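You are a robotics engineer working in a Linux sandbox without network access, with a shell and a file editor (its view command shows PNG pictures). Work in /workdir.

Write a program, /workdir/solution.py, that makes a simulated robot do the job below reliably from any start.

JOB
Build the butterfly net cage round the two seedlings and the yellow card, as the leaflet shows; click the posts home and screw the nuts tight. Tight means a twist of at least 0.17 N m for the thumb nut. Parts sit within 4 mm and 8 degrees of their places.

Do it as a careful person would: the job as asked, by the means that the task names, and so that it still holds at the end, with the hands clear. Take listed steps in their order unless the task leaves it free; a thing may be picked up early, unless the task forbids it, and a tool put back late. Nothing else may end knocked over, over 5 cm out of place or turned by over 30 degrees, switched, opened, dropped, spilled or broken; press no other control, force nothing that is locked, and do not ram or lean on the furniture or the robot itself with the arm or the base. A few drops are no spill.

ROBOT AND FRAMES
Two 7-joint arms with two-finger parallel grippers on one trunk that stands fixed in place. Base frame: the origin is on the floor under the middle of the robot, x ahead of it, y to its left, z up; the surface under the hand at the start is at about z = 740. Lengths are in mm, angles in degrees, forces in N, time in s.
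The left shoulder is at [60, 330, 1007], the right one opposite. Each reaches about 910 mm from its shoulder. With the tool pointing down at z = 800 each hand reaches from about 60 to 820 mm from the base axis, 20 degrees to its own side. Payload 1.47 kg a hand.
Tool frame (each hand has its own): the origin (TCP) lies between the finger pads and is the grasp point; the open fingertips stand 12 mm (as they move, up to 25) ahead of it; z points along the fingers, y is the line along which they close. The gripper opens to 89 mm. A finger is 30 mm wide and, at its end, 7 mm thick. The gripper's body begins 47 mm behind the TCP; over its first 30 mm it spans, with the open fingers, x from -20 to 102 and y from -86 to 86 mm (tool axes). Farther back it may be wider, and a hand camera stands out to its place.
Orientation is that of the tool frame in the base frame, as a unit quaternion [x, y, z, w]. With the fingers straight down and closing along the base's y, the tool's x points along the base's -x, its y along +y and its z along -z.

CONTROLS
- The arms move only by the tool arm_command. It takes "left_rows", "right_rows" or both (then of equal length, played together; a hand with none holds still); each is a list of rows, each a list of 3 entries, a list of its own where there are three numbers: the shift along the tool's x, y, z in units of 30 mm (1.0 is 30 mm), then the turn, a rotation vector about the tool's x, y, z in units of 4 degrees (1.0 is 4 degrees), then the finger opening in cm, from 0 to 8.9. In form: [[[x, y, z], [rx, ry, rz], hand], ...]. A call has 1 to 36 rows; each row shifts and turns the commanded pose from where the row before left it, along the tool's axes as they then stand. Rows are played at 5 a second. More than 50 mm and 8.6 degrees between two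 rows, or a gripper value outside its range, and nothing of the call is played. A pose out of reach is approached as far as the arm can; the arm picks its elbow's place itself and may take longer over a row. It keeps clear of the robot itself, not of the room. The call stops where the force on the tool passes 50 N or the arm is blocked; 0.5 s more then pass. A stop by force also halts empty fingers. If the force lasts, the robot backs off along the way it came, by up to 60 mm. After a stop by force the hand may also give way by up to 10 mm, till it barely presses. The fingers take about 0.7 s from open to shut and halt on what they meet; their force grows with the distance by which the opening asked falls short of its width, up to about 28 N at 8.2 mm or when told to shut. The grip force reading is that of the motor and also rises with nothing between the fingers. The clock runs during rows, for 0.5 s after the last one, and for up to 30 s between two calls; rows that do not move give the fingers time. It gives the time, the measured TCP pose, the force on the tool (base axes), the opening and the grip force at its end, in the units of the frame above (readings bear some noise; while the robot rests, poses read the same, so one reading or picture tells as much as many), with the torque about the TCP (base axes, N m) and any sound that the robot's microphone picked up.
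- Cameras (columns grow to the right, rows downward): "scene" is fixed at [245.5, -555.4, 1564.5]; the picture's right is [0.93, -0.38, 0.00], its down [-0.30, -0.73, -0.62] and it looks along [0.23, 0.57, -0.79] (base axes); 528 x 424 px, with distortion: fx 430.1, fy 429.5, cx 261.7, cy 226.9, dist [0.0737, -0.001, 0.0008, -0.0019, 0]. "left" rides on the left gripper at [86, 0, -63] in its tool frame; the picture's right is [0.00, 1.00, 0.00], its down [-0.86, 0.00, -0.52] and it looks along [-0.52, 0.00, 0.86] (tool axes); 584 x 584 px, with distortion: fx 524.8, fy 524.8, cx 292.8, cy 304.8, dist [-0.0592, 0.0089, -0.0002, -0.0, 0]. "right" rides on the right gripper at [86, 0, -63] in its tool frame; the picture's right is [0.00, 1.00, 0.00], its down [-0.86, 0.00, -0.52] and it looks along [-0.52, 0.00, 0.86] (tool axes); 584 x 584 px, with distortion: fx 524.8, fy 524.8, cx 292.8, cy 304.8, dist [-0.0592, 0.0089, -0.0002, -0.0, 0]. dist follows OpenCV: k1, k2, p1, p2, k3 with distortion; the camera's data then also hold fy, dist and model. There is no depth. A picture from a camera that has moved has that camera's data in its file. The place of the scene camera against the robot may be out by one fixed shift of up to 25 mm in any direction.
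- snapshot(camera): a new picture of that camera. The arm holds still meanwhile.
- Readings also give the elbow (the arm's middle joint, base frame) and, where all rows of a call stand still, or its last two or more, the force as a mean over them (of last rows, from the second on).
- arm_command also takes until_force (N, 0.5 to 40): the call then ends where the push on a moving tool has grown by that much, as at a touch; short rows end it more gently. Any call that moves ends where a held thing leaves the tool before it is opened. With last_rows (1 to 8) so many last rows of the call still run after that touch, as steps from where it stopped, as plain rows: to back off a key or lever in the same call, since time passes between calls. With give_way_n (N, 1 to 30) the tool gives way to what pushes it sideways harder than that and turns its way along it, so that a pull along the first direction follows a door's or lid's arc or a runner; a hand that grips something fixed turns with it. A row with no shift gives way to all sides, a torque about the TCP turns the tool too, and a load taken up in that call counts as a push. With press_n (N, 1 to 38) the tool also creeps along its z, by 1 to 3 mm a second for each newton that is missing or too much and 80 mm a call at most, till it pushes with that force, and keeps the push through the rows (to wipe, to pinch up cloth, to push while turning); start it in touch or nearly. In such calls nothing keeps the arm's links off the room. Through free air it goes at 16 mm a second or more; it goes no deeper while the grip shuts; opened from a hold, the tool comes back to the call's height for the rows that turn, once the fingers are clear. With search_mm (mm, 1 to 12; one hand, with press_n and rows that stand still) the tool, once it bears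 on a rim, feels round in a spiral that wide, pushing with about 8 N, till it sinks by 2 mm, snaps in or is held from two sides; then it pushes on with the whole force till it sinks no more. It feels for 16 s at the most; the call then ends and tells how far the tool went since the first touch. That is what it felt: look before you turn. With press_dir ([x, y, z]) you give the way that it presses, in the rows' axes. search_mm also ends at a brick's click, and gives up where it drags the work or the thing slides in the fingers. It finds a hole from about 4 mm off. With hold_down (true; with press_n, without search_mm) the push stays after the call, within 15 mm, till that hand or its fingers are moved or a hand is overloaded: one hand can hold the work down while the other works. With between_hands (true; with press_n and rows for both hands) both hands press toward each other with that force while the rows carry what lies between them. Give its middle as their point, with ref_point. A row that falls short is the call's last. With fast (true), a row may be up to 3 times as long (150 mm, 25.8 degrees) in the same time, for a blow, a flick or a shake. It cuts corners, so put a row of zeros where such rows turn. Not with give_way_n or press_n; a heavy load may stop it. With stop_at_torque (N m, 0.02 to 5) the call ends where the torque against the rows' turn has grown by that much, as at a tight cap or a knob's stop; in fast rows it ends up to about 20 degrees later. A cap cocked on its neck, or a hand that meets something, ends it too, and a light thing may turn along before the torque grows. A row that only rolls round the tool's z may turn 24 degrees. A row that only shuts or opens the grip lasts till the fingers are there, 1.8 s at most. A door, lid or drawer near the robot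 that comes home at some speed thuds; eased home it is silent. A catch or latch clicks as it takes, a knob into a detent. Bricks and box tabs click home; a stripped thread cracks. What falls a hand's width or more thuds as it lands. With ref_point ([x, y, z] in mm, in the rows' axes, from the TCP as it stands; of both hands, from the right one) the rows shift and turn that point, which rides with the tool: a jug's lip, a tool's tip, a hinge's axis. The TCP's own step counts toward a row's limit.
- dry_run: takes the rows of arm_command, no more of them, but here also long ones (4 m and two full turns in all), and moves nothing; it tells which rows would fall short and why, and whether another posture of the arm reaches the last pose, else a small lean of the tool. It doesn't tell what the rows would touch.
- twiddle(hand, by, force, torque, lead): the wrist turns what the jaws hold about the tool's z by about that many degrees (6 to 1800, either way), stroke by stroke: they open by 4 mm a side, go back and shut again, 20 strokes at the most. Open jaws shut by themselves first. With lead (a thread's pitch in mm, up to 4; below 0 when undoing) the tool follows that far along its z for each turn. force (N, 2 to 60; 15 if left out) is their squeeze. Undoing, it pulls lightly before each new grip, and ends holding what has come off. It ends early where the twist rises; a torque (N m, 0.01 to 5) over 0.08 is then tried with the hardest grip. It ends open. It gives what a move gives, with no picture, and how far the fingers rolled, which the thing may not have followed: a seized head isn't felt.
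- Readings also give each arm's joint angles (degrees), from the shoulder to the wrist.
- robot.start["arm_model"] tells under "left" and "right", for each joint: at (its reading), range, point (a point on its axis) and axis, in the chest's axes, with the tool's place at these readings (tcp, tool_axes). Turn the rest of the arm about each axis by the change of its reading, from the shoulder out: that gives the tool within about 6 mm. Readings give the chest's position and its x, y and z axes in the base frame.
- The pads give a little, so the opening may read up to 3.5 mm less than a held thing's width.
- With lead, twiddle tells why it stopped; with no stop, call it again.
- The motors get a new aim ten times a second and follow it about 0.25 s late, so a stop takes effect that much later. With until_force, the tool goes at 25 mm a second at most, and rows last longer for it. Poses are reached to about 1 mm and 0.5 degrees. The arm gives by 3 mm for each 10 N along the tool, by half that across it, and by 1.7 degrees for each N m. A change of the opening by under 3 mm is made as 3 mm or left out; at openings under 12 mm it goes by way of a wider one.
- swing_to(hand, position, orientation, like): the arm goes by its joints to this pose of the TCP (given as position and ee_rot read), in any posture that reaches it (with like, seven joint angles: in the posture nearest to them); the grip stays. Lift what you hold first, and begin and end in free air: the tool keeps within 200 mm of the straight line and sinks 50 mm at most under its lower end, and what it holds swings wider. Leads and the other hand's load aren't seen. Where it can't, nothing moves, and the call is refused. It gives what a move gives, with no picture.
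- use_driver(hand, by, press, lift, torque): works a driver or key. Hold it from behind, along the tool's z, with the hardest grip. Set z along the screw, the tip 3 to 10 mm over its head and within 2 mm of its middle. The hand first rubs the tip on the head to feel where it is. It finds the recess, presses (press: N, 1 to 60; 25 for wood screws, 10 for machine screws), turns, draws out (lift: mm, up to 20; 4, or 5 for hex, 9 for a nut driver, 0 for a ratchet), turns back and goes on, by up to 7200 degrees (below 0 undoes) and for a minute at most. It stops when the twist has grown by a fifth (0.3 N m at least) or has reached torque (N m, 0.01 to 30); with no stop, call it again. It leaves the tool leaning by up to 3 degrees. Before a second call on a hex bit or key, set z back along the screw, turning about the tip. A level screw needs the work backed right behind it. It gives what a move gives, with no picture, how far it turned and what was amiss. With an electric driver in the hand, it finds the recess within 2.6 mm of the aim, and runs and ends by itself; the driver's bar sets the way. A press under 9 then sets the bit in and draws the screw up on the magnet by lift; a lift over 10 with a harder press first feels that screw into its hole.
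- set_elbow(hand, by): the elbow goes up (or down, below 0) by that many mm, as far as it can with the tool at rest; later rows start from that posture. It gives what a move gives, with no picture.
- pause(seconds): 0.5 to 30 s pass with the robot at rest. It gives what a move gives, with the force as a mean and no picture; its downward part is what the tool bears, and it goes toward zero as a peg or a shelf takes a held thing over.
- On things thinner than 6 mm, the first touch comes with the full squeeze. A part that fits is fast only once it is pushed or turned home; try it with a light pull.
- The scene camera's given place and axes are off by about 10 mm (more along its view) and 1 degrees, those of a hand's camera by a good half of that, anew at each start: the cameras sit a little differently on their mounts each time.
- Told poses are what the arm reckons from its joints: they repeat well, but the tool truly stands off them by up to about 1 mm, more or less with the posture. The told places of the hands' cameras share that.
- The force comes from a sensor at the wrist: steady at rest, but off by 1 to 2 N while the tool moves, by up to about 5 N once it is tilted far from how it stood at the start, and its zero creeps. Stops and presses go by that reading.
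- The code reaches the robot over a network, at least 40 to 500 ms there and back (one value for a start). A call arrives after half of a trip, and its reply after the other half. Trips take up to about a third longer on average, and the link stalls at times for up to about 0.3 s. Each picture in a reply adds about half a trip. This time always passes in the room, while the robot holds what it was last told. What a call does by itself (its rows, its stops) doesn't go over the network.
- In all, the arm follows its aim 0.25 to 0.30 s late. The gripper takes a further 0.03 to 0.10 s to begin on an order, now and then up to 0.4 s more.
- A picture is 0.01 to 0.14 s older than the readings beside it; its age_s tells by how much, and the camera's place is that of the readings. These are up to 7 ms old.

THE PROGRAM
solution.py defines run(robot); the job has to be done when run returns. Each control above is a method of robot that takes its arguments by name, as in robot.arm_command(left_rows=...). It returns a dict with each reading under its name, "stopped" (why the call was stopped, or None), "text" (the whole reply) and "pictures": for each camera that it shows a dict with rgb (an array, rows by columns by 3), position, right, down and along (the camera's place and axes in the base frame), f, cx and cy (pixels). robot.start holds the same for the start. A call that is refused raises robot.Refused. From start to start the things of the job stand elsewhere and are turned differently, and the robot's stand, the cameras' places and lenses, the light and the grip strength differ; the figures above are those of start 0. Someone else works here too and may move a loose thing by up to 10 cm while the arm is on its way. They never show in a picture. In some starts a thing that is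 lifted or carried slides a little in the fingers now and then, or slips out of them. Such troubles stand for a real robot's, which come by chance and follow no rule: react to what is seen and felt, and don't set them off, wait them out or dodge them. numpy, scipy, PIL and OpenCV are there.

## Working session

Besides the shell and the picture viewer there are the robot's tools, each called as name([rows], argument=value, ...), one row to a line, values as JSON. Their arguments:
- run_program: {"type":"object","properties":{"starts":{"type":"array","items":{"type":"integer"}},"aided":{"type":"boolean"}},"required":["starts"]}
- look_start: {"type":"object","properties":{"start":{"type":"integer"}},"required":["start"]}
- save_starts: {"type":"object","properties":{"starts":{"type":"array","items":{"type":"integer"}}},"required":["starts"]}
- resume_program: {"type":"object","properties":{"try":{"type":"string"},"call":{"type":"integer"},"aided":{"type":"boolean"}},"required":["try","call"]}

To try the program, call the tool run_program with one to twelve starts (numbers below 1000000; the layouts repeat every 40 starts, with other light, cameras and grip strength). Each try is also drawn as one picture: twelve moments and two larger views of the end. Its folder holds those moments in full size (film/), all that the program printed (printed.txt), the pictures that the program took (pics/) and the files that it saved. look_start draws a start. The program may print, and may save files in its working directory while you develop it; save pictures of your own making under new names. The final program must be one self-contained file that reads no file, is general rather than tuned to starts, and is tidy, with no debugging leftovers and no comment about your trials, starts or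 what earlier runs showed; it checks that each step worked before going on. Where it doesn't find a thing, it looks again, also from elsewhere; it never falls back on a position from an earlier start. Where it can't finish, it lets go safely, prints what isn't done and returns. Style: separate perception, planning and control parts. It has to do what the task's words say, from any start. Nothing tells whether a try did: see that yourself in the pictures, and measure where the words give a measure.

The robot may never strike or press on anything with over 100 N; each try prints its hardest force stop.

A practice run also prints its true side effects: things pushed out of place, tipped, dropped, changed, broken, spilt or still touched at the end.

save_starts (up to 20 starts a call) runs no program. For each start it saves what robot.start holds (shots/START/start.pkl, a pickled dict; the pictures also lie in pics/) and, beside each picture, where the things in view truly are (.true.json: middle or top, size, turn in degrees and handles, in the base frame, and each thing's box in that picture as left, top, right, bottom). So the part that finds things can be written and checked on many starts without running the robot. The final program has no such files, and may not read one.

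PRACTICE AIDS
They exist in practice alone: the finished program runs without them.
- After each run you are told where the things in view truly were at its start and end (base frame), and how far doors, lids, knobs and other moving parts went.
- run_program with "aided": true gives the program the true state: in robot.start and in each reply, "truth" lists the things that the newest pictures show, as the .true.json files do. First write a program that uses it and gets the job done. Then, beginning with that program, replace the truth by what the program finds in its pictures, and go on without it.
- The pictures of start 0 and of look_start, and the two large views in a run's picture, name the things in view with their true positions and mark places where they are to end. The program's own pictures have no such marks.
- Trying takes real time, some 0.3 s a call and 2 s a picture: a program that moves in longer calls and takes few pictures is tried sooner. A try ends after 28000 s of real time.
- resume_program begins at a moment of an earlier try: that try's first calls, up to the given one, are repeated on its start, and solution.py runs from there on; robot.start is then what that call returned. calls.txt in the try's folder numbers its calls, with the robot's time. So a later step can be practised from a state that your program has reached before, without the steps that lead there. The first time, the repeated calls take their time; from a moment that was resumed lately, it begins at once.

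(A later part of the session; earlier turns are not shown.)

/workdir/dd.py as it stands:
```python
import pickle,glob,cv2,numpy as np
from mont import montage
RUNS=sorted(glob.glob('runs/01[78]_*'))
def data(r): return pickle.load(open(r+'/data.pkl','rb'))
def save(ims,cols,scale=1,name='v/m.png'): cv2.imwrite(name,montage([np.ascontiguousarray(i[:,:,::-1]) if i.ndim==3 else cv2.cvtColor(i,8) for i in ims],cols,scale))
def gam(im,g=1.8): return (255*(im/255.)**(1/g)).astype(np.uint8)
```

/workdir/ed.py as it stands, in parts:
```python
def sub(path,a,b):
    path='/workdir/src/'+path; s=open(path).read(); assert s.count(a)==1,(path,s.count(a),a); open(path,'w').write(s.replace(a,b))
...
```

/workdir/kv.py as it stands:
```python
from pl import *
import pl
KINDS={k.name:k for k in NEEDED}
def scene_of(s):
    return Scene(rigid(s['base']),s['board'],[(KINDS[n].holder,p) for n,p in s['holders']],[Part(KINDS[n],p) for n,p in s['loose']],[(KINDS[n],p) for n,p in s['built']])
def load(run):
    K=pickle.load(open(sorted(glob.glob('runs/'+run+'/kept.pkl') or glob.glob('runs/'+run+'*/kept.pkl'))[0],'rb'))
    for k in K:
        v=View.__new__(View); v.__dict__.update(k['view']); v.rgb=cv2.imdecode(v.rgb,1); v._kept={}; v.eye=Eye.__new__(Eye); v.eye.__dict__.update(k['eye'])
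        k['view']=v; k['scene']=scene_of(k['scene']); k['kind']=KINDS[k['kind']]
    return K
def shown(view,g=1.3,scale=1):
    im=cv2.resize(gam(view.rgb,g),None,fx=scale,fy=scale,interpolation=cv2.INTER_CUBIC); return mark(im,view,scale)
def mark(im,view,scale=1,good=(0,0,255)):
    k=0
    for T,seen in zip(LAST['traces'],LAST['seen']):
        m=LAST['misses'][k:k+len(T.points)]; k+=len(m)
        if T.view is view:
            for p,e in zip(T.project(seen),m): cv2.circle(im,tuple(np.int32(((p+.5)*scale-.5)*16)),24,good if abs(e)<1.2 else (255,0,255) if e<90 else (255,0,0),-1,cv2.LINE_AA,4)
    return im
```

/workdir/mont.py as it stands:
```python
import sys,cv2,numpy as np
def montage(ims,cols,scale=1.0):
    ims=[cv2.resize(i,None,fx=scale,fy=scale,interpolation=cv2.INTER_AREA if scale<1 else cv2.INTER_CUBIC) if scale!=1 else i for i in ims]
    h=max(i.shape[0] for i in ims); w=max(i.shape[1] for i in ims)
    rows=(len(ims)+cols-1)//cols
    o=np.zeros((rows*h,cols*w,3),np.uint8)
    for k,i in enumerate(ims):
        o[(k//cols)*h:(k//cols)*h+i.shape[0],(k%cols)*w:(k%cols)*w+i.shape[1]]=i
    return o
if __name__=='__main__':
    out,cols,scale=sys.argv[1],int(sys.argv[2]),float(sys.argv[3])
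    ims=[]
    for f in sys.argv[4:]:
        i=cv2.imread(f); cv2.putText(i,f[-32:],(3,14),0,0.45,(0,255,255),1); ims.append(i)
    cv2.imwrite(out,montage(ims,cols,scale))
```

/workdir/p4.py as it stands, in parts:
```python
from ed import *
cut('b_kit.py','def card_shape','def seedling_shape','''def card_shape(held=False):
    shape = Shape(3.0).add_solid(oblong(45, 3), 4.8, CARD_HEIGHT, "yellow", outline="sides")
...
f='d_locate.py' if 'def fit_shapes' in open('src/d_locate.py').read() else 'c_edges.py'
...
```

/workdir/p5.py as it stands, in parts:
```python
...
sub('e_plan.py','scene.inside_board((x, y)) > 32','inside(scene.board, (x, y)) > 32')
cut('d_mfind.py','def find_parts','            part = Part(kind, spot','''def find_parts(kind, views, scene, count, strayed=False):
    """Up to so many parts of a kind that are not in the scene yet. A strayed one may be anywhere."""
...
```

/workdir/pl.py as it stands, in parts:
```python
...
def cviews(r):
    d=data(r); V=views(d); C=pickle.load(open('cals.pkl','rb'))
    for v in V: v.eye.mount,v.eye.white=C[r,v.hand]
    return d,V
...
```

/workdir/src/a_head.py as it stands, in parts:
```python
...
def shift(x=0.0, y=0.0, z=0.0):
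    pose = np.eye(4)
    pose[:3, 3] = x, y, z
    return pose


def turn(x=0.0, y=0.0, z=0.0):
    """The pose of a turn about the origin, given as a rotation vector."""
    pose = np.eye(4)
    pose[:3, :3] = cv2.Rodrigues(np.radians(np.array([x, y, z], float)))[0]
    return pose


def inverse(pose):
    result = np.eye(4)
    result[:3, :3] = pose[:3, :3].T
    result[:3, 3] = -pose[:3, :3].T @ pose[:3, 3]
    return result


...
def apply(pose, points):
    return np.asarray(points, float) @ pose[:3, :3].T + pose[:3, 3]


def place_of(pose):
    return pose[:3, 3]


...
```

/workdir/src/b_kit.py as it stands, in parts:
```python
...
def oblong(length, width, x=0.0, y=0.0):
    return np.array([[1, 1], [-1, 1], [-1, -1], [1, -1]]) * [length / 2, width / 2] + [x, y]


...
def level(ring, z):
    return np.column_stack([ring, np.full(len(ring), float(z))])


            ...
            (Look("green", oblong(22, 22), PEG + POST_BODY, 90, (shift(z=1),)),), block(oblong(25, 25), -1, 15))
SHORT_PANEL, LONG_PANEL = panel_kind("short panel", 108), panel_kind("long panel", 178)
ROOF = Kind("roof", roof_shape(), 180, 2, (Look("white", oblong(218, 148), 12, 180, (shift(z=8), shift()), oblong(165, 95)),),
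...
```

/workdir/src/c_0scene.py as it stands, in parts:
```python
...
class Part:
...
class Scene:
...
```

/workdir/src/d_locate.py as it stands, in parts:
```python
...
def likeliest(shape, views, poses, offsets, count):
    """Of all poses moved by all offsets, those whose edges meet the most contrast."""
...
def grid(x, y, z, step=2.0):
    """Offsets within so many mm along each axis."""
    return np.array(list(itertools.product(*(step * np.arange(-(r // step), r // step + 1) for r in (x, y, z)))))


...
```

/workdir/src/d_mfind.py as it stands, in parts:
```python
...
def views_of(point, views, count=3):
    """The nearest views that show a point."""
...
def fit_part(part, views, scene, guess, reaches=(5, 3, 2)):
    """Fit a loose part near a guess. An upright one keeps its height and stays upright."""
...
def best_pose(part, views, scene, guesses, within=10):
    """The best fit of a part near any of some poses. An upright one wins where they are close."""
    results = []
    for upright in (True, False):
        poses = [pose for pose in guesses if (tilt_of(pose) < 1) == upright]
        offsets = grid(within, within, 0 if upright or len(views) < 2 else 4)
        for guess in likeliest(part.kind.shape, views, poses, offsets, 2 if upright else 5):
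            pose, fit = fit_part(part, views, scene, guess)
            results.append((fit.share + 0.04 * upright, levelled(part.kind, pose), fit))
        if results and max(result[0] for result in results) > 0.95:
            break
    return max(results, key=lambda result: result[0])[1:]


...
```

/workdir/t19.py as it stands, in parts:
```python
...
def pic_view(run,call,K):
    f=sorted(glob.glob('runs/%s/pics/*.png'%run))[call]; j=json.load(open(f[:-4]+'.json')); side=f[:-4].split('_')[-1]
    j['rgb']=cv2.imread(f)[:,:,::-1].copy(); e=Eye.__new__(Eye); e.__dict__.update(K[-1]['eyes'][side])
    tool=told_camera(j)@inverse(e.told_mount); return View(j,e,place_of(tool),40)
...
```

resume_program(try="028_start45", call=485, aided=true)

```text
start 45: the program ran to its end; ended at 781 s after 7 calls; force stops 0; side effects: cage wall1 is still touched; picture: runs/029_start45/film.png
truly, at the start (base frame, mm): yellow pest card middle [639.0, -235.0, 789.0], turned -90.0 degrees; cauliflower seedling middle [542.0, 240.0, 794.0], turned -177.0 degrees; cauliflower seedling middle [472.0, 225.0, 794.0], turned -175.0 degrees; long net panel middle [779.0, -140.0, 799.0], turned -90.0 degrees; long net panel middle [724.0, -140.0, 799.0], turned -90.0 degrees; short net panel middle [669.0, -105.0, 799.0], turned -90.0 degrees; short net panel middle [614.0, -105.0, 799.0], turned -90.0 degrees; net roof middle [729.0, 405.0, 771.0], turned -90.0 degrees; corner post middle [529.0, -40.0, 814.0], turned -90.0 degrees; corner post middle [529.0, -105.0, 814.0], turned -90.0 degrees; corner post middle [529.0, -170.0, 814.0], turned -90.0 degrees; corner post middle [529.0, -235.0, 814.0], turned -90.0 degrees; thumb nut middle [522.0, 2.0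, 757.0], turned 40.0 degrees; thumb nut middle [473.0, 131.0, 757.0], turned 29.0 degrees; thumb nut middle [629.0, 331.0, 757.0], turned -3.0 degrees; thumb nut middle [549.0, 552.0, 757.0], turned 33.0 degrees
truly, at the end (base frame, mm): yellow pest card middle [663.0, 133.0, 794.0], turned 179.0 degrees; cauliflower seedling middle [664.0, 180.0, 799.0], turned -103.0 degrees; cauliflower seedling middle [663.0, 85.0, 799.0], turned 140.0 degrees; long net panel middle [779.0, -140.0, 799.0], turned -90.0 degrees; long net panel middle [725.0, 124.0, 929.0], turned -91.0 degrees; short net panel middle [664.0, 38.0, 817.0], turned 179.0 degrees; short net panel middle [664.0, 229.0, 817.0], turned -1.0 degrees; net roof middle [729.0, 405.0, 771.0], turned -90.0 degrees; corner post middle [723.0, 38.0, 820.0], turned -91.0 degrees; corner post middle [725.0, 228.0, 820.0], turned -1.0 degrees; corner post middle [605.0, 229.0, 820.0], turned 0.0 degrees; corner post middle [603.0, 39.0, 820.0], turned -90.0 degrees; thumb nut middle [522.0, 2.0, 757.0], turned 40.0 degrees; thumb nut middle [473.0, 131.0, 757.0], turned 29.0 degrees; thumb nut middle [629.0, 331.0, 757.0], turned -3.0 degrees; thumb nut middle [549.0, 552.0, 757.0], turned 33.0 degrees
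start [  0.5  -0.  161.7] [ 0.   0.3 -0.1] [-0.4 -0.4 -0.6] [ -0.9  44.6   1.4  51.7  37.1  85.5 -94.1]
    3 {} None ["left joints allow a turn about the tool's z of: [80.0, -270.0]"]
   -> [  0.5  -0.  161.7] [ 0.   0.3 -0.1] [-0.4 -0.5 -0.6] [ -0.9  44.6   1.4  51.7  37.1  85.5 -94.1]
    2 {} None ["left joints allow a turn about the tool's z of: [80.0, -270.0]"]
   -> [  0.5  -0.  161.7] [ 0.   0.3 -0.1] [-0.5 -0.4 -0.5] [ -0.9  44.6   1.4  51.7  37.1  85.5 -94.1]
    13 {'until_force': 6} stopped in row 13 (left hand): the force on the tool changed by as much as was asked; the commanded pose now lies on the row's line, as far along as the tool got ["left joints allow a turn about the tool's z of: [80.0, -280.0]", "stopped in row 13 (left hand): the force on the tool changed by as much as was asked; the commanded pose now lies on the row's line, as far along as the tool got"]
   -> [  0.3   0.5 112.5] [-0.8 -0.5 -0.3] [-0.3  0.2 -0.5] [ -1.2  43.6   2.2  61.3  38.2  78.2 -99.7]
    26 {'until_force': 6} stopped in row 4 (left hand): the force on the tool changed by as much as was asked; the commanded pose now lies on the row's line, as far along as the tool got ["left joints allow a turn about the tool's z of: [80.0, -280.0]", "stopped in row 4 (left hand): the force on the tool changed by as much as was asked; the commanded pose now lies on the row's line, as far along as the tool got"]
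   -> [  1.    0.2 108.8] [-1.1 -0.6 -0.3] [-0.7  0.2  0.1] [  -1.4   43.7    2.5   61.7   38.4   77.6 -100.2]
[([779.0, -140.0, 799.0], -90.0), ([725.0, 124.0, 929.0], -91.0)]
```

```bash
cd /workdir; grep -n "found\|calib" runs/028_start45/log.txt | head -30; cat t19.py | head -30; python3 - <<'E'
from kv import *
K=load('028_start45')
k=[k for k in K if k['call']==485][0]
print(k['held'].round(2)); print((k['view'].tool@k['held']).round(1))
print([(p.kind.name,place_of(p.pose).round(1)) for p in k['scene'].loose])
E
```

```text
3:#26 t40 calibrated right 1.00 0.90 [664.3 130.4 768. ] [-2.6  1.4 -3.2]
4:#66 t91 calibrated left 0.97 0.91 [663.7 130.2 767.5] [-3.2 -2.6  2.1]
5:#86 t113 found roof [728.1 404.8 759.5] 0
6:#86 t113 found long panel [ 779.7 -139.7  799.5] 0
7:#86 t113 found long panel [ 724.6 -130.6  799.5] 0
8:#86 t113 found short panel [ 669.6 -104.8  799.5] 0
9:#86 t113 found short panel [ 614.6 -104.8  799.5] 0
10:#86 t113 found yellow card [ 639.8 -234.7  788.5] 0
11:#86 t113 found corner post [529.6 -39.7 812.5] 0
12:#86 t113 found corner post [ 529.8 -234.5  812.5] 0
13:#86 t113 found corner post [ 529.8 -169.7  812.5] 0
14:#86 t113 found corner post [ 529.7 -104.7  812.5] 0
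15:#86 t113 found seedling [541.8 240.6 775.5] 0
16:#86 t113 found seedling [471.5 225.2 775.5] 0
17:#86 t113 found thumb nut [548.4 552.  758.5] 0
18:#86 t113 found thumb nut [472.9 131.4 758.5] 0
19:#86 t113 found thumb nut [628.7 331.2 758.5] 0
20:#86 t113 found thumb nut [522.2   2.6 758.5] 0
117:#554 t905 found long panel [ 795.1 -175.8  799.5] 0
from kv import *
import json
def pic_view(run,call,K):
    f=sorted(glob.glob('runs/%s/pics/*.png'%run))[call]; j=json.load(open(f[:-4]+'.json')); side=f[:-4].split('_')[-1]
    j['rgb']=cv2.imread(f)[:,:,::-1].copy(); e=Eye.__new__(Eye); e.__dict__.update(K[-1]['eyes'][side])
    tool=told_camera(j)@inverse(e.told_mount); return View(j,e,place_of(tool),40)
if __name__=='__main__':
    K=load('023_start14'); S=K[-1]['scene']; ims=[]
    for v in (K[-1]['view'],pic_view('023_start14',-3,K)):
        b,f=fit_cage(v,S,S.base); print(f.share,place_of(b),place_of(S.base)); ims.append(shown(v))
        b=shift(518.5,84,768)@turn(z=heading(S.base[:3,0])); cage=replace(S,base=b).cage(); firm=[m for m in cage if m[0] in (ROOF.shape,)]
        f=fit_shapes(firm,[v],b@shift(z=100),[10,10,10,3,3,3],[m for m in cage if m[0] is not ROOF.shape],reaches=(20,12,8,5,3,2)); print(round(f.share,2),place_of(f.move@b@shift(z=100)),turn_of(f.move),yaw_and_swing(v.tool)); ims.append(shown(v))
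    save(ims,2,.85)
[[ -0.79   0.     0.62 -15.25]
 [  0.     1.     0.    -0.  ]
 [ -0.62   0.    -0.79 102.67]
 [  0.     0.     0.     1.  ]]
[[  0.   -1.    0.  724.5]
 [  1.    0.   -0.  132.9]
 [ -0.    0.    1.  929.6]
 [  0.    0.    0.    1. ]]
[('roof', array([728.1, 404.8, 757.5])), ('long panel', array([ 779.7, -139.7,  749.5])), ('thumb nut', array([548.4, 552. , 749.5])), ('thumb nut', array([472.9, 131.4, 749.5])), ('thumb nut', array([628.7, 331.2, 749.5])), ('thumb nut', array([522.2,   2.6, 749.5]))]
```

```bash
cd /workdir; cat src/c_edges.py; grep -c . runs/028_start45/calls.txt; grep -n snapshot runs/028_start45/calls.txt | awk -F: '$1>455 && $1<500'; ls runs/028_start45/pics/*.png | sed -n '45,62p'
```

```text
# ======================================================================================
# Perception
# ======================================================================================

BASE_COLOUR = np.array([0.80, 0.66, 0.68])      # colours are scaled so that bare board is white
TINTS = {                                       # mixes of red, green and blue that bring out edges
    "dark": lambda r, g, b: -0.33 * r - 0.55 * g - 0.12 * b,
    "light": lambda r, g, b: 0.33 * r + 0.55 * g + 0.12 * b,
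    "bright": lambda r, g, b: np.maximum(g, b),
    "green": lambda r, g, b: -0.9 * r + 0.15 * g,
    "clay": lambda r, g, b: r - 1.2 * g,
    "white": lambda r, g, b: -0.45 * r + 0.2 * g + 0.7 * b,
    "yellow": lambda r, g, b: -0.45 * r + 1.2 * g - 0.55 * b,
}
MARKS = {                                       # how far a colour is that of a kind of thing, 0 to 1
    "wood": lambda r, g, b: ramp(g / r, 1.15, 0.65),
    "board": lambda r, g, b: ramp(abs(g / r - 1.02), 0.13, 0.08) * ramp(b / g, 1.27, 1.17) * ramp(g, 0.45, 0.6),
    "yellow": lambda r, g, b: ramp(b / g, 0.92, 0.7) * ramp(g / r, 0.85, 0.95) * ramp(g, 0.5, 0.7),
    "clay": lambda r, g, b: ramp(g / r, 0.82, 0.68),
    "green": lambda r, g, b: ramp(g / r, 1.3, 1.65),
    "white": lambda r, g, b: ramp(b, 1.2, 1.55),
    "grey": lambda r, g, b: ramp(g, 0.6, 0.4) * ramp(b / g, 0.95, 1.1),
}
EDGE_SLOPE = 0.012                              # the weakest change of tint per pixel at an edge
AIM_ERROR = 0.06                                # how far views from different postures disagree


def ramp(values, nought, one):
    return np.clip((values - nought) / (one - nought), 0, 1)


class Eye:
    """What is known of one hand's camera: its true place on the hand and its colour cast."""

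    def __init__(self, picture, tool):
        self.told_mount = inverse(tool) @ told_camera(picture)
        self.mount = self.told_mount
        self.white = np.array([190.0, 150.0, 96.0])


def told_camera(picture):
    pose = shift(*picture["position"])
    axes = np.column_stack([picture["right"], picture["down"], picture["along"]])
    pose[:3, :3] = Rotation.from_matrix(axes).as_matrix()
    return pose


class View:
    """One picture of a hand's camera."""

    def __init__(self, picture, eye, position, opening):
        self.eye, self.opening = eye, opening
        self.rgb = np.asarray(picture["rgb"], np.uint8)
        self.tool = told_camera(picture) @ inverse(eye.told_mount)
        self.tool[:3, 3] = position
        self.focal = np.array([picture["f"], picture.get("fy", picture["f"])])
        self.centre = np.array([picture["cx"], picture["cy"]])
        self.lens = np.array(picture.get("dist", np.zeros(5)), float)
        self.size = np.array(self.rgb.shape[1::-1])
        self._kept = {}

    @property
    def camera(self):
        return self.tool @ self.eye.mount

    def pixels(self, points):
        """Where points in the camera's frame lie in the picture (far off, if out of sight)."""
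        depth = np.maximum(points[..., 2], 1e-3)
        x, y = np.clip(points[..., 0] / depth, -1.2, 1.2), np.clip(points[..., 1] / depth, -1.2, 1.2)
        k1, k2, p1, p2, k3 = self.lens
        square = x * x + y * y
        scale = 1 + square * (k1 + square * (k2 + square * k3))
        bent = np.stack([x * scale + 2 * p1 * x * y + p2 * (square + 2 * x * x),
                         y * scale + 2 * p2 * x * y + p1 * (square + 2 * y * y)], -1)
        return bent * self.focal + self.centre

    def project(self, points):
        return self.pixels(apply(inverse(self.camera), points))

    def shows(self, pixels, border=4):
        return np.all((pixels >= border) & (pixels <= self.size - 1 - border), -1)

    def _keep(self, key, make):
        key = (key, *self.eye.white)
        if key not in self._kept:
            self._kept[key] = make()
        return self._kept[key]

    def colours(self):
        return self.rgb.astype(np.float32) / self.eye.white.astype(np.float32)

    def tinted(self, tint):
        return self._keep(TINTS[tint], lambda: TINTS[tint](*cv2.split(self.colours())))

    def marked(self, mark):
        return self._keep(MARKS[mark], lambda: MARKS[mark](*cv2.split(cv2.GaussianBlur(self.colours(), (3, 3), 0.6) + 0.01)))

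    def unhidden(self):
        """1 where the picture shows the room, 0 where it shows the fingers."""
        mask = np.ones(self.rgb.shape[:2], np.float32)
        for solid in hand_shape(round(self.opening)).solids:
            if solid.tint:
                hull = cv2.convexHull(np.int32(self.pixels(apply(inverse(self.eye.mount), solid.corners))))
                cv2.fillConvexPoly(mask, hull, 0)
        return cv2.erode(mask, np.ones((9, 9)))


def sample(image, pixels, outside=0.0):
    """The image's values at an array of pixel positions."""
    flat = np.asarray(pixels, np.float32).reshape(-1, 2)
    padded = np.zeros((-(-len(flat) // 1024) * 1024 or 1024, 2), np.float32)
    padded[:len(flat)] = flat
    values = cv2.remap(image, padded.reshape(-1, 1024, 2), None, cv2.INTER_LINEAR, borderValue=outside)
    return values.reshape(-1, *image.shape[2:])[:len(flat)].reshape(pixels.shape[:-1] + image.shape[2:])


def crosses(solid, points, eye, grow, behind):
    """Which sight lines from the eye to the points (or on behind them) meet a solid."""
    planes = solid.planes
    at_point = points @ planes[:, :3].T + planes[:, 3] - grow
    change = planes[:, :3] @ eye + planes[:, 3] - grow - at_point
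    meet = -at_point / np.where(np.abs(change) < 1e-9, 1e-9, change)
    enter = np.where(change <= -1e-9, meet, -np.inf).max(1)
    leave = np.where(change > -1e-9, meet, np.inf).min(1)
    return np.maximum(enter, -2.0 if behind else 0.0) < np.minimum(leave, 1.0)


def showing_edges(view, shape, seen_at, others):
    """Indices of a shape's edge points that a view shows; poses are in the camera's frame."""
    eye = place_of(inverse(seen_at))
    points = shape.edges[:, 0]
    facing = np.einsum("nkj,nj->nk", shape.edges[:, 3:], eye - points) > 0
    index = np.flatnonzero((facing[:, 0] != facing[:, 1]) & view.shows(view.pixels(apply(seen_at, points))))
    for number, solid in enumerate(shape.solids):
        if solid.tint:
            owners = shape.owners[index]
            hidden = crosses(solid, points[index], eye, -0.2, False)
            blends = crosses(solid, points[index], eye, 0.5, True) & (shape.tints[index] == solid.tint)
            index = index[~((hidden | blends) & (owners != number) & (owners >= 0) | hidden & (owners < 0))]
    for other, other_at in others:
        other_eye = place_of(inverse(other_at))
        local = apply(inverse(other_at) @ seen_at, points)
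        local += 3 * unit(other_eye - local)
        if crosses(other.box, local[index], other_eye, 1.0, False).any():
            for solid in other.solids:
                if solid.tint:
                    index = index[~crosses(solid, local[index], other_eye, 1.0, False)]
    return index


class Trace:
    """The edge points of one shape in one view, and the edges found near them."""

    def __init__(self, view, shape, seen_at, others=()):
        index = showing_edges(view, shape, seen_at, others)
        self.view, self.points, self.tints = view, shape.edges[index, 0], shape.tints[index]
        self.pixels = self.project(seen_at)
        along, outward = (view.pixels(apply(seen_at, self.points + 0.1 * shape.edges[index, k])) - self.pixels
                          for k in (1, 2))
        self.along = unit(along)
        self.weight = np.linalg.norm(along, axis=1) * apply(seen_at, self.points)[:, 2] / (0.1 * view.focal[0])
        across = self.along[:, ::-1] * [1, -1]
        self.across = across * np.sign(np.sum(across * outward, 1))[:, None]
        self.found = self.strength = None

    def project(self, seen_at):
        return self.view.pixels(apply(seen_at, self.points))

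    def tint_at(self, pixels):
        """Each edge point's own tint at pixel positions that are listed point by point."""
        values = np.zeros(pixels.shape[:-1], np.float32)
        for tint in set(self.tints):
            values[self.tints == tint] = sample(self.view.tinted(tint), pixels[self.tints == tint])
        return values

    def contrast(self, pixels, gap):
        """How much contrast the edges meet in all, for each of several sets of pixel positions."""
        gap = gap * self.across[:, None, :]
        return self.weight @ np.tanh((self.tint_at(pixels - gap) - self.tint_at(pixels + gap)) / 0.25)

    def search(self, reach):
        """Find the edge across each point, within so many pixels."""
        steps = np.arange(-reach - 3, reach + 3.1, 0.5)
        line = self.pixels[:, None, :] + steps[:, None] * self.across[:, None, :]
        profile = np.mean([self.tint_at(line + k * self.along[:, None, :]) for k in (-1, 0, 1)], 0)
        fall = -2 * ndimage.gaussian_filter1d(profile, 1.5, axis=1, order=1, mode="nearest")
        middle, before, after = fall[:, 1:-1], fall[:, :-2], fall[:, 2:]
        peaks = (middle >= before) & (middle > after) & (np.abs(steps[1:-1]) <= reach)
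        best = np.argmax(np.where(peaks, middle, 0) * np.exp(-(steps[1:-1] / reach) ** 2), 1)
        peaks, middle, before, after = (v[np.arange(len(best)), best] for v in (peaks, middle, before, after))
        offset = steps[best + 1] + 0.25 * (after - before) / np.maximum(2 * middle - before - after, 1e-9)
        self.found = self.pixels + np.where(peaks, offset, 0)[:, None] * self.across
        self.strength = np.where(peaks, middle, 0)
        return self

    def misses(self, seen_at):
        return np.sum((self.found - self.project(seen_at)) * self.across, 1)


def nudge(values):
    """A small pose from three shifts and three turns."""
    return shift(*values[:3]) @ turn(*values[3:])


def adjust(pairs, seen_at, spread, start=None, reaches=(4, 3, 2, 2)):
    """Fit unknowns so that shapes lie on the edges in their views.

    pairs lists (view, shape, other shapes); seen_at gives the shapes' poses in their cameras for
    values of the unknowns, which are expected within spread of 0. Returns the values, the traces
    and each edge point's remaining miss in pixels (large where no edge was found).
    """
    spread = np.asarray(spread, float)
    free = np.flatnonzero(spread)
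    values = np.zeros(len(spread)) if start is None else np.array(start, float)

    def misses(at):
        return np.concatenate([trace.misses(pose) for trace, pose in zip(traces, seen_at(at))])

    for reach in reaches:
        traces = [Trace(view, shape, pose, others).search(reach)
                  for (view, shape, others), pose in zip(pairs, seen_at(values))]
        trust = np.clip(np.concatenate([trace.strength for trace in traces]) / EDGE_SLOPE - 1, 0, 2) / 2
        trust *= np.concatenate([trace.weight for trace in traces])
        miss = misses(values)
        slopes = np.column_stack([(miss - misses(values + 0.02 * np.eye(len(spread))[k])) / 0.02 for k in free])
        step = np.zeros(len(free))
        for width in (reach, reach / 2, reach / 4, reach / 4):
            weight = trust / (1 + ((miss - slopes @ step) / width) ** 2) ** 2
            step = np.linalg.solve(slopes.T @ (slopes * weight[:, None]) + np.diag(spread[free] ** -2),
                                   slopes.T @ (weight * miss) - values[free] * spread[free] ** -2)
        values[free] += step
    return values, traces, np.where(trust > 0, misses(values), 99.0)
555
458:458 722.2 s snapshot
465:465 741.3 s snapshot
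485:485 771.7 s snapshot
497:497 801.8 s snapshot
runs/028_start45/pics/453_left.png
runs/028_start45/pics/469_left.png
runs/028_start45/pics/476_right.png
runs/028_start45/pics/491_right.png
runs/028_start45/pics/505_right.png
runs/028_start45/pics/513_left.png
runs/028_start45/pics/534_left.png
runs/028_start45/pics/546_left.png
runs/028_start45/pics/551_left.png
runs/028_start45/pics/557_left.png
runs/028_start45/pics/562_left.png
runs/028_start45/pics/567_left.png
runs/028_start45/pics/572_left.png
runs/028_start45/pics/577_left.png
runs/028_start45/pics/583_left.png
runs/028_start45/pics/588_left.png
runs/028_start45/pics/593_left.png
runs/028_start45/pics/600_right.png
```

```bash
cd /workdir; cat > t27.py <<'E'
from t19 import *
from dd import *
run='028_start45'; K=load(run); S=[k for k in K if k['call']==458][0]['scene']
fs=sorted(glob.glob('runs/%s/pics/*.png'%run)); print([f[-13:] for f in fs[:20]])
i=[n for n,f in enumerate(fs) if '513_left' in f][0]
v=pic_view(run,i,K); v.opening=18
p=[p for p in S.loose if p.kind is LONG_PANEL and p.pose[0,3]<750][0]
pose,fit=best_pose(p,[v],S,[p.pose],4); print(place_of(pose),fit.share,fit.weakest)
fit_part(p,[v],S,pose); ims=[shown(v,1.0,1.5)]
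pose,fit=fit_part(p,[v],S,shift(0,-9,0)@pose); print(place_of(pose),fit.share,fit.weakest)
ims.append(shown(v,1.0,1.5)); save(ims,2,1)
E
python3 t27.py
```

```text
['/000_left.png', '000_right.png', '000_scene.png', '009_right.png', '016_right.png', '024_right.png', '031_right.png', '038_right.png', '044_right.png', '050_right.png', '/058_left.png', '/065_left.png', '/072_left.png', '/079_left.png', '/086_left.png', '/092_left.png', '/098_left.png', '/103_left.png', '112_right.png', '132_right.png']
[ 724.13 -131.13  749.47] 1.0 0.851179909661384
[ 724.13 -139.78  749.47] 1.0 0.8519721173634688
```

View /workdir/v/m.png

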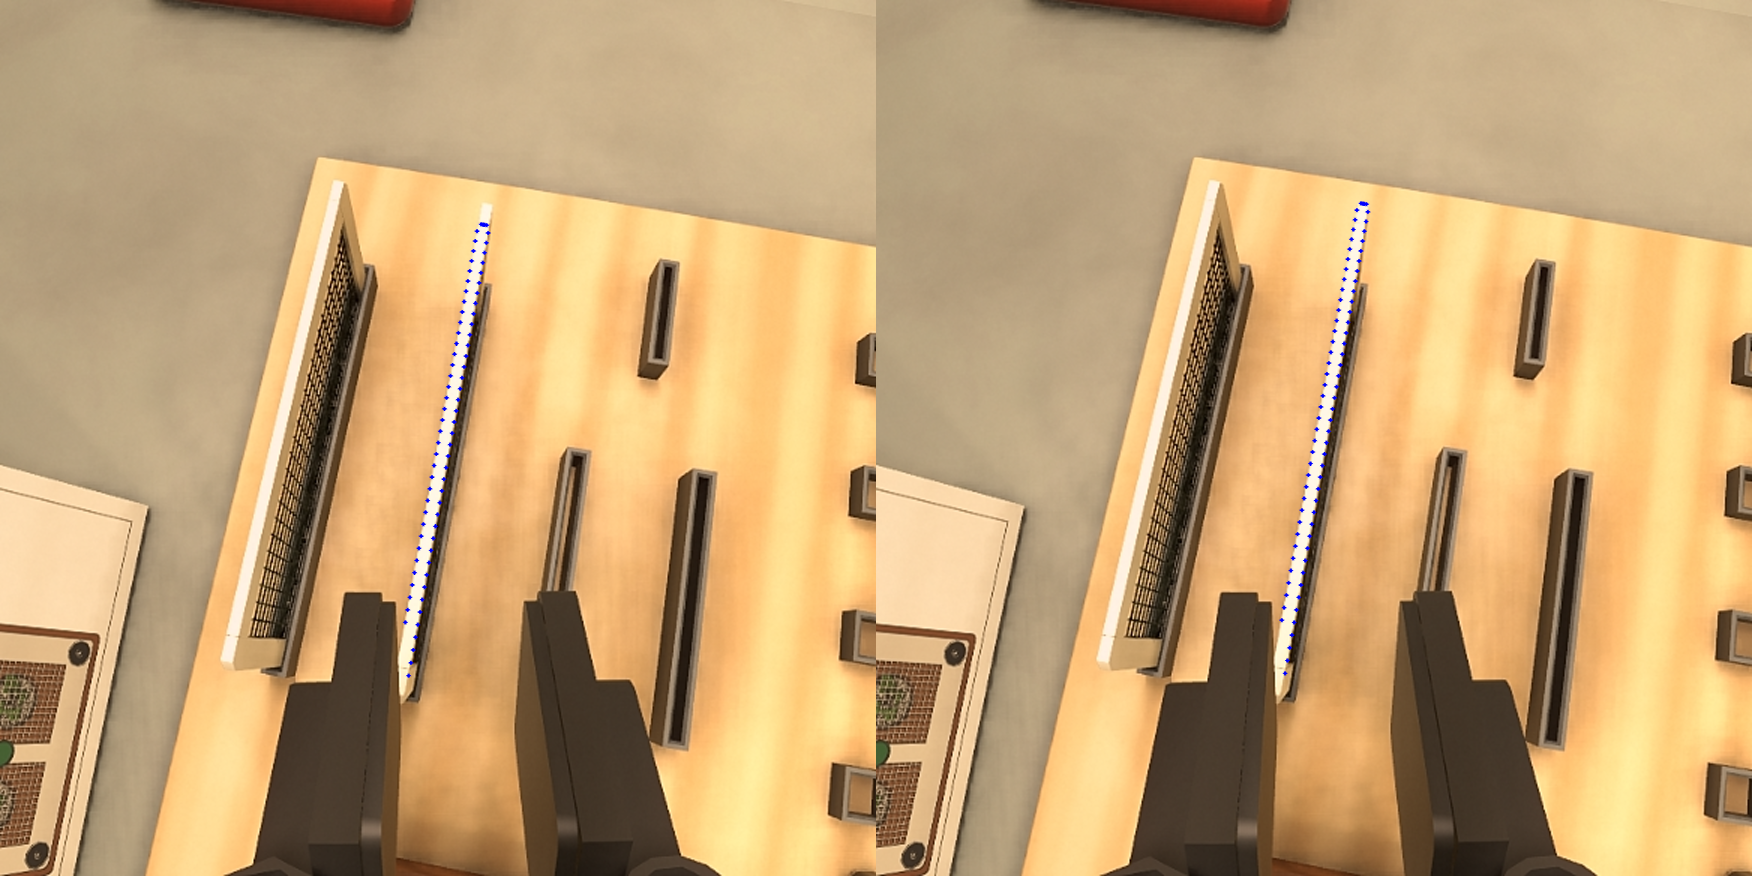

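```bash
cd /workdir; for r in runs/02[0-8]_*; do echo "== $r $(grep -c gripped $r/log.txt 2>/dev/null)"; awk '/ take /{k=$4" "$5} / held /{ s=$0; sub(/.*\] \[/,"",s); n=split($0,a,"["); split(a[3],b,"]"); split(b[1],c," "); if (c[3]<-2.5 || c[3]>2.5) print "   slide",k,a[2],a[3],a[4]} /left the|thud|slip/{print "   OUT",k,substr($0,1,150)}' $r/log.txt 2>/dev/null; done
```

```text
== runs/020_start6 13
   slide short panel 0.79/12]  -5.9  0.1 11.1]  -0.  12.2  0. ] 4.00
   slide roof left 0.48/66]  -5.1  0.  10.3]  0.1 9.9 0.9] 24.50
   slide roof left 0.75/88]  -0.1  0.1  4.4]  -0.4 -0.3 -3.4] 24.50
   slide roof left 0.76/86]  -0.  -0.   3.2]  -0.6 -0.3 -3.4] 24.50
== runs/021_start0 20
   OUT roof left #462 t708    reply arm_command thud stopped in row 7 (left hand): the held thing left the tool; the commanded pose is now the measured one
   OUT thumb nut #641 t981    reply arm_command None stopped in row 5 (left hand): the held thing left the tool; the commanded pose is now the measured one
   OUT thumb nut #708 t1105    reply arm_command None stopped in row 7 (left hand): the held thing left the tool; the commanded pose is now the measured one
== runs/021_start1 2
== runs/021_start14 12
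== runs/021_start22 7
== runs/021_start29 10
   OUT short panel #362 t556    reply arm_command None stopped in row 1 (right hand): the held thing left the tool; the commanded pose is now the measured one
== runs/021_start6 12
== runs/022_start1 0
== runs/023_start0 15
   OUT thumb nut #190 t294    reply arm_command None stopped in row 19 (left hand): the held thing left the tool; the commanded pose is now the measured one
   OUT thumb nut #190 t294 MISHAP the left arm did not get there: stopped in row 19 (left hand): the held thing left the tool; the commanded pose is now the measured o
   OUT thumb nut #643 t1086    reply arm_command thud None
== runs/023_start1 16
   slide thumb nut 0.73 0.65/24]  0.2 0.2 3.2]  -2.5  7.9 -0. ] 23.70
== runs/023_start14 14
== runs/023_start29 14
   slide yellow card 1.00 0.80/18]  -1.8 -0.2 -6.8]  0.1 7.5 0.1] 2.90
== runs/024_start0 17
== runs/024_start41 1
   slide yellow card 1.00 0.50/7]    2.6   0.  -15.3]  -0.  -1.8 -0. ] 2.90
   slide yellow card 0.88 0.50/6]    2.7   0.  -15.3]  -0.  -1.8 -0. ] 2.90
== runs/024_start42 20
== runs/024_start51 1
   OUT yellow card #101 t150    reply arm_command None stopped in row 9 (right hand): the held thing left the tool; the commanded pose is now the measured one
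== runs/024_start89 18
== runs/024_start90 2
== runs/025_start42 0
== runs/026_start42 0
== runs/027_start41 14
   slide yellow card 0.80 0.50/3]    0.8   0.1 -27.4]   0.  -0.5 -0. ] 2.90
   slide seedling left 0.74 0.63/30]   -0.7   0.1 -10.4]   0.  -0.4  0. ] 49.70
   slide seedling left 0.73 0.61/29]   0.4 -0.4 -4.9]  -0.1 -0.2 -0. ] 49.20
   slide corner post 1.00 0.87/27]    0.   -0.5 -14.6]  -0.1  0.  -0. ] 22.10
   slide corner post 0.85 0.72/26]   -1.   -0.6 -29.3]  -0.3  0.5 -0. ] 22.10
   slide corner post 1.00 0.87/24]   0.3  0.4 -6.5]   0.1 -0.1  0. ] 22.10
   slide corner post 0.92 0.77/34]   -2.9   0.1 -44.9]   0.   1.5 -0. ] 22.30
   slide short panel 0.97 0.85/30]   -0.7  -0.  -10.8]  -0.1 -0.1 -0.1] 3.60
   slide short panel 0.94 0.79/15]    0.6  -0.  -20.6]  -0.  -0.1 -0. ] 4.10
   slide long panel 1.00 0.50/40]   1.4  0.1 -8. ]  -0.  -0.9 -0. ] 4.10
   slide long panel 0.93 0.80/26]    0.1   0.6 -20.4]  -0.  -0.2 -0.4] 4.10
   slide long panel 0.90 0.80/25]   -0.1   0.4 -20.3]  -0.  -0.1 -0.3] 4.10
   slide long panel 0.97 0.81/29]  -0.  -0.1 -6.6]   0.  -0.4  0. ] 4.10
   slide roof left 0.89 0.77/84]   0.   0.4 -8.1]   0.3 -0.1  0.2] 24.70
== runs/027_start90 14
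   slide yellow card 1.00 0.80/17]   -0.6  -0.1 -31.1]  -0.   0.4  0. ] 2.90
   slide seedling left 0.81 0.73/31]   0.2 -0.1 -9. ]  -0.  -0.1  0. ] 49.70
   OUT seedling left #155 t242    reply arm_command None stopped in row 29 (left hand): the held thing left the tool; the commanded pose is now the measured one
   OUT seedling left #155 t242 MISHAP the left arm did not get there: stopped in row 29 (left hand): the held thing left the tool; the commanded pose is now the measured o
   slide seedling left 0.77 0.69/32]  -0.4 -0.  -4. ]   0.  0. -0.] 49.30
   slide corner post 1.00 0.90/31]   -0.2   2.1 -30.2]  0.1 0.  0. ] 22.00
   slide corner post 0.89 0.76/17]  -0.  -0.1 -6.9]  -0.1  0.  -0. ] 22.00
   slide corner post 0.94 0.76/25]   -1.1  -2.1 -41.3]  -1.1  0.5  0. ] 22.00
   slide corner post 1.00 0.82/21]   -0.5   0.  -13.2]   0.1  0.2 -0. ] 22.00
   slide short panel 0.88 0.76/15]    0.6   0.1 -16.5]  -0.   0.2 -0. ] 4.00
   slide short panel 0.94 0.85/36]    0.4  -0.  -10.8]  -0.   0.2  0. ] 3.60
   slide long panel 0.89 0.80/46]   -0.2  -0.1 -21.2]  -0.1  0.1  0. ] 4.00
   slide long panel 0.95 0.79/32]  -1.1  0.  -8.6]  0.1 0.5 0. ] 4.00
   slide roof left 0.84 0.61/102]  -0.1  0.1 -8.2]  0.3 0.  0.1] 24.80
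== runs/028_start41 17
   slide corner post 1.00 0.87/24]   0.1  0.9 -5.1]   0.2 -0.1  0. ] 22.10
== runs/028_start42 17
   slide yellow card 1.00 0.84/18]    0.9  -0.1 -11.4]  -0.1 -0.8 -0. ] 2.80
== runs/028_start43 17
   slide short panel 0.97 0.86/37]  -0.7  0.  -5.5]  0.  0.3 0. ] 3.50
   slide short panel 0.97 0.85/33]   2.6  0.1 -2.9]   0.1 -0.7 -0. ] 3.50
   OUT roof left #537 t834    reply arm_command thud stopped in row 7 (left hand): the held thing left the tool; the commanded pose is now the measured one
   OUT roof left #537 t834 MISHAP the left arm did not get there: stopped in row 7 (left hand): the held thing left the tool; the commanded pose is now the measured on
== runs/028_start45 10
== runs/028_start51 12
   slide short panel 0.88 0.79/29]  -0.7  0.2 -5.2]  0.2 0.4 0. ] 3.60
   slide long panel 0.94 0.81/31]  -0.1  0.1 -3.4]  -0.1  0.   0.1] 4.10
   OUT long panel #523 t694    reply arm_command None stopped in row 11 (right hand): the held thing left the tool; the commanded pose is now the measured one
   OUT long panel #523 t694 MISHAP the right arm did not get there: stopped in row 11 (right hand): the held thing left the tool; the commanded pose is now the measured
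== runs/028_start90 17
   slide short panel 0.94 0.79/15]   -0.3   0.  -23.1]   0.  0. -0.] 4.00
   slide long panel 0.89 0.79/53]  -0.5 -0.4 -4.9]  -0.2  1.2  0.2] 4.00
```

```bash
cd /workdir; cat pl.py; cat ed.py; ls runs | grep "01[78]_" | tr '\n' ' '; python3 - <<'E'
import pickle,glob
d=pickle.load(open(sorted(glob.glob('runs/01[78]_*'))[0]+'/data.pkl','rb'))
print(type(d), list(d)[:10] if isinstance(d,dict) else len(d))
E
grep -l "data(" t*.py; sed -n 1,40p t6.py
```

```text
import pickle,glob,sys
src=''.join(open('src/'+f).read() for f in sorted(__import__('os').listdir('src')) if f[1]=='_')
DEBUG=False
exec(compile(src,'built','exec'))
from dd import *
np.set_printoptions(precision=2,suppress=True,linewidth=200)
def views(d):
    eyes={}
    for v in d['views']:
        if v['hand'] not in eyes: eyes[v['hand']]=Eye(v['pic'],v['tool'])
    out=[]
    for v in d['views']:
        w=View(v['pic'],eyes[v['hand']],v['tool'][:3,3],v['opening']); w.tag=v['tag']; w.hand=v['hand']; out.append(w)
    return out
def draw(view,traces,miss=None,scale=2,crop=None,g=1.3):
    im=cv2.resize(gam(view.rgb,g),None,fx=scale,fy=scale,interpolation=cv2.INTER_CUBIC)
    for t in traces:
        m=np.abs(np.sum((t.found-t.pixels)*t.across,1))+99*(t.strength<EDGE_SLOPE)
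        for p,e in zip(t.pixels,m): cv2.circle(im,tuple(np.int32(((p+.5)*scale-.5)*16)),int(16*1.2),(0,255,255) if e<1 else (255,0,255),-1,cv2.LINE_AA,4)
    if crop:
        c=np.clip(np.vstack([t.pixels for t in traces if len(t.pixels)] or [[292,292]]).mean(0),crop,584-crop); x,y=np.int32(c*scale); r=int(crop*scale); im=im[y-r:y+r,x-r:x+r]
    return im
def cviews(r):
    d=data(r); V=views(d); C=pickle.load(open('cals.pkl','rb'))
    for v in V: v.eye.mount,v.eye.white=C[r,v.hand]
    return d,V
def crop(v,p,mm=25,size=300,g=1.6):
    c=v.project(np.array(p,float)); z=apply(inverse(v.camera),p)[2]; s=size/(2*mm*524.8/z)
    M=np.array([[s,0,size/2-s*c[0]],[0,s,size/2-s*c[1]]]); return cv2.warpAffine(gam(v.rgb,g),M,(size,size),flags=cv2.INTER_CUBIC),M
def overlay(f,c,mm,size=330,g=1.4):
    ims=[];k=0;byview={}
    for T,seen in zip(f.traces,f.seen):
        m=f.misses[k:k+len(T.points)]; k+=len(m); v=T.view
        if id(v) not in byview: byview[id(v)]=crop(v,c,mm=mm,size=size,g=g)
        im,M=byview[id(v)]
        for p,e in zip(T.project(seen),m): cv2.circle(im,tuple(np.int32((M@[*p,1])*16)),22,(0,0,255) if abs(e)<1.2 else (255,0,255) if e<90 else (255,0,0),-1,cv2.LINE_AA,4)
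    return [im for im,M in byview.values()]
def sub(path,a,b):
    path='/workdir/src/'+path; s=open(path).read(); assert s.count(a)==1,(path,s.count(a),a); open(path,'w').write(s.replace(a,b))
def cut(path,a,b,new):
    path='/workdir/src/'+path; s=open(path).read(); i=s.index(a); j=s.index(b,i) if b else len(s); open(path,'w').write(s[:i]+new+s[j:])
017_start69 018_start48 018_start49 018_start50 018_start52 018_start53 018_start66 018_start67 018_start70 018_start76 018_start78 <class 'dict'> ['views', 'things', 'base']
t1.py
t10.py
t2.py
from pl import *
st={}
for r in RUNS:
    d,V=cviews(r); bx,by,_=d['base']
    pts={'board':[(bx-170,by-150+k*40,750) for k in range(8)],'table':[(bx+k*30,by-470,740) for k in range(-3,3)],'floor':[(bx-330,by+k*30,740) for k in range(6,12)],'base':[(bx+35,by+k*10,768) for k in range(-3,3)]}
    for t in d['things']:
        c=np.array(t['centre'],float); top=t['foot_top_z'][1]; n=t['name']
        if 'nut' in n and t['tilt']==0: pts.setdefault('nut',[]).extend([(c[0]+a,c[1]+b,top) for a,b in ((7,0),(0,7),(-7,0))])
        if 'nut' in n and t['tilt']>40: pts.setdefault('nut2',[]).extend([(c[0],c[1],c[2]+5)])
        if 'post' in n: pts.setdefault('post',[]).extend([(c[0]+a,c[1]+b,top-15.5) for a,b in ((7,7),(-7,-7))]); pts.setdefault('postside',[]).append((c[0]+7,c[1]+7,800))
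        if 'panel' in n: pts.setdefault('panel',[]).extend([(c[0],c[1]+b,top) for b in (-30,0,30)])
        if 'card' in n: pts.setdefault('card',[]).extend([(c[0],c[1]+b,top) for b in (-10,0,10)]); pts.setdefault('cardside',[]).append((c[0],c[1],800))
        if 'roof' in n: pts.setdefault('roof',[]).extend([(c[0]+60,c[1]+b,762) for b in (-30,0,30)]); pts.setdefault('knob',[]).append((c[0],c[1],783))
        if 'seed' in n and t['tilt']==0: pts.setdefault('rim',[]).extend([(c[0]+23.7*np.cos(a),c[1]+23.7*np.sin(a),792) for a in range(6)])
        if 'seed' in n and t['tilt']>50: a=np.radians(t['yaw']); pts.setdefault('lying',[]).append((c[0]+10,c[1]-20,775))
    for v in V:
        if v.tag not in('survey','overview'): continue
        for k,p in pts.items():
            px=v.project(np.array(p,float)); ok=v.shows(px)&(px[:,1]<400)
            if ok.any(): st.setdefault(k,[]).append(np.median(sample(v.colours(),px[ok]),0))
for k,c in st.items():
    c=np.array(c); r,g,b=c.T; q=lambda x:np.percentile(x,[3,15,50,85,97]).round(2)
    print('%-8s'%k,len(c),'g',q(g),'b',q(b),'g/r',q(g/r),'b/g',q(b/g))
```

```bash
cd /workdir; cp -r src src_bak3; python3 - <<'E'
from ed import *
sub('d_mfind.py','''            pose, fit = fit_part(part, views, scene, guess)
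            results''','''            pose, fit = fit_part(part, views, scene, guess)
            if part.kind in PANELS:         # the seams of its frame are easily taken for its ends
                lengthwise = grid(14, 0, 0, 0.5) @ pose[:3, :3].T
                pose, fit = fit_part(part, views, scene, *likeliest(part.kind.shape, views, [pose], lengthwise, 1))
            results''')
sub('b_kit.py','SHORT_PANEL, LONG_PANEL = panel_kind','PANELS = SHORT_PANEL, LONG_PANEL = panel_kind')
E
cat > t28.py <<'E'
from pl import *
rng=np.random.default_rng(0); errs=[]
for r in RUNS:
    d,V=cviews(r); V=[v for v in V if v.tag in('survey','overview')]
    bx,by,_=d['base']; S=Scene(shift(bx,by,768)@turn(z=90),level(oblong(500,900,bx,by),750))
    for t in d['things']:
        if 'panel' in t['name']:
            kind=LONG_PANEL if 'long' in t['name'] else SHORT_PANEL
            true=shift(*t['centre'][:2],749.5)@turn(z=t['yaw'])
            near=views_of(apply(true,[0,0,50]),V); e=[]
            for vs in [near]+[[v] for v in near]:
                for off in (-9,9):
                    g=true@shift(off,rng.uniform(-2,2)); p=Part(kind,g)
                    pose,fit=best_pose(p,vs,S,[g],4); e.append(place_of(inverse(true)@pose)[0])
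            print(r,kind.name,np.round(e,1))
E
python3 t28.py
python3 t27.py
```

```text
runs/017_start69 long panel [0.4 0.4 0.7 0.7 0.4 0.4 0.4 0.4]
runs/017_start69 long panel [0.5 0.5 0.7 0.7 0.4 0.4 0.4 0.4]
runs/017_start69 short panel [0.5 0.5 0.3 0.3 0.7 0.7 0.4 0.4]
runs/017_start69 short panel [0.5 0.5 0.4 0.4 0.9 0.9 0.2 0.2]
runs/018_start48 long panel [-0.4 -0.4 -0.4 -0.4 -0.5 -0.5 -0.4 -0.4]
runs/018_start48 long panel [-0.4 -0.4 -0.2 -0.2 -0.4 -0.4 -0.5 -0.5]
runs/018_start48 short panel [-0.3 -0.3 -0.4 -0.4 -0.3 -0.3 -0.3 -0.3]
runs/018_start48 short panel [-0.3 -0.3 -0.3 -0.3 -0.3 -0.3 -0.4 -0.4]
runs/018_start49 long panel [-0.7 -0.7 -0.9 -0.9 -0.5 -0.5 -0.7 -0.7]
runs/018_start49 long panel [-0.6 -0.6 -0.8 -0.8 -0.4 -0.4 -0.5 -0.5]
runs/018_start49 short panel [-0.5 -0.5 -0.4 -0.4 -0.6 -0.6 -0.5 -0.5]
runs/018_start49 short panel [-0.4 -0.4 -0.3 -0.3 -0.6 -0.6 -0.4 -0.4]
runs/018_start50 long panel [-0.1 -0.1  0.1  0.1 -0.3 -0.3 -0.1 -0.1]
runs/018_start50 long panel [ 0.   0.   0.3  0.3 -0.2 -0.2 -0.1 -0.1]
runs/018_start50 short panel [ 0.1  0.1 -0.  -0.   0.3  0.3  0.2  0.2]
runs/018_start50 short panel [0.2 0.2 0.  0.  0.4 0.4 0.1 0.1]
runs/018_start52 long panel [-0.4 -0.4 -0.2 -0.2 -0.3 -0.3 -0.7 -0.7]
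runs/018_start52 long panel [-0.3 -0.3 -0.2 -0.2 -0.3 -0.3 -0.6 -0.6]
runs/018_start52 short panel [-0.2 -0.2 -0.3 -0.3  0.   0.  -0.4 -0.4]
runs/018_start52 short panel [-0.1 -0.1 -0.  -0.   0.1  0.1 -0.5 -0.5]
runs/018_start53 long panel [-0.4 -0.4 -0.3 -0.3 -3.2 -3.1]
runs/018_start53 long panel [-0.3 -0.3 -0.2 -0.2 -0.4 -0.4]
runs/018_start53 short panel [-0.2 -0.2 -0.1 -0.1 -0.2 -0.2 -0.3 -0.3]
runs/018_start53 short panel [-0.1 -0.1 -0.  -0.  -0.2 -0.2]
runs/018_start66 long panel [-1.  -1.  -1.  -1.  -1.4 -1.4 -0.7 -0.7]
runs/018_start66 long panel [-1.  -1.  -0.9 -0.9 -1.3 -1.3 -0.6 -0.5]
runs/018_start66 short panel [-0.9 -0.9 -1.2 -1.2 -0.9 -0.9 -0.4 -0.4]
runs/018_start66 short panel [-0.8 -0.8 -1.1 -1.1 -0.8 -0.8 -0.3 -0.3]
runs/018_start67 long panel [-0.4 -0.4 -0.5 -0.5 -0.3 -0.3 -0.4 -0.4]
runs/018_start67 long panel [-0.3 -0.3 -0.3 -0.3 -0.4 -0.3 -0.2 -0.2]
runs/018_start67 short panel [-0.3 -0.3 -0.4 -0.4 -0.3 -0.3 -0.2 -0.2]
runs/018_start67 short panel [-0.2 -0.2 -0.3 -0.3 -0.3 -0.3 -0.1 -0.1]
runs/018_start70 long panel [-0.4 -0.4 -0.3 -0.3 -0.3 -0.3 -0.8 -0.8]
runs/018_start70 long panel [-0.3 -0.3 -0.3 -0.3 -0.2 -0.2 -0.5 -0.5]
runs/018_start70 short panel [-0.3 -0.3 -0.1 -0.1 -0.1 -0.1 -0.7 -0.7]
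runs/018_start70 short panel [-0.3 -0.3 -0.2 -0.2 -0.3 -0.3 -0.4 -0.4]
runs/018_start76 long panel [ 0.7  0.7  1.1  1.1 -1.4 -1.4]
runs/018_start76 long panel [ 0.7  0.7  1.1  1.1 -0.3 -0.3]
runs/018_start76 short panel [ 0.5  0.5  0.4  0.4  1.   1.  -0.4 -0.4]
runs/018_start76 short panel [ 0.5  0.5  0.5  0.5  1.1  1.2 -0.3 -0.2]
runs/018_start78 long panel [-0.2 -0.2 -0.1 -0.1 -0.3 -0.3 -0.2 -0.2]
runs/018_start78 long panel [-0.1 -0.1 -0.1 -0.1 -0.  -0.  -0.2 -0.2]
runs/018_start78 short panel [ 0.   0.   0.1  0.1 -0.1 -0.1  0.   0. ]
runs/018_start78 short panel [0.1 0.1 0.2 0.2 0.  0.  0.  0. ]
['/000_left.png', '000_right.png', '000_scene.png', '009_right.png', '016_right.png', '024_right.png', '031_right.png', '038_right.png', '044_right.png', '050_right.png', '/058_left.png', '/065_left.png', '/072_left.png', '/079_left.png', '/086_left.png', '/092_left.png', '/098_left.png', '/103_left.png', '112_right.png', '132_right.png']
[ 724.13 -139.79  749.47] 1.0 0.8519735075662764
[ 724.13 -148.37  749.47] 0.9690297277822922 0.863236330816207
```

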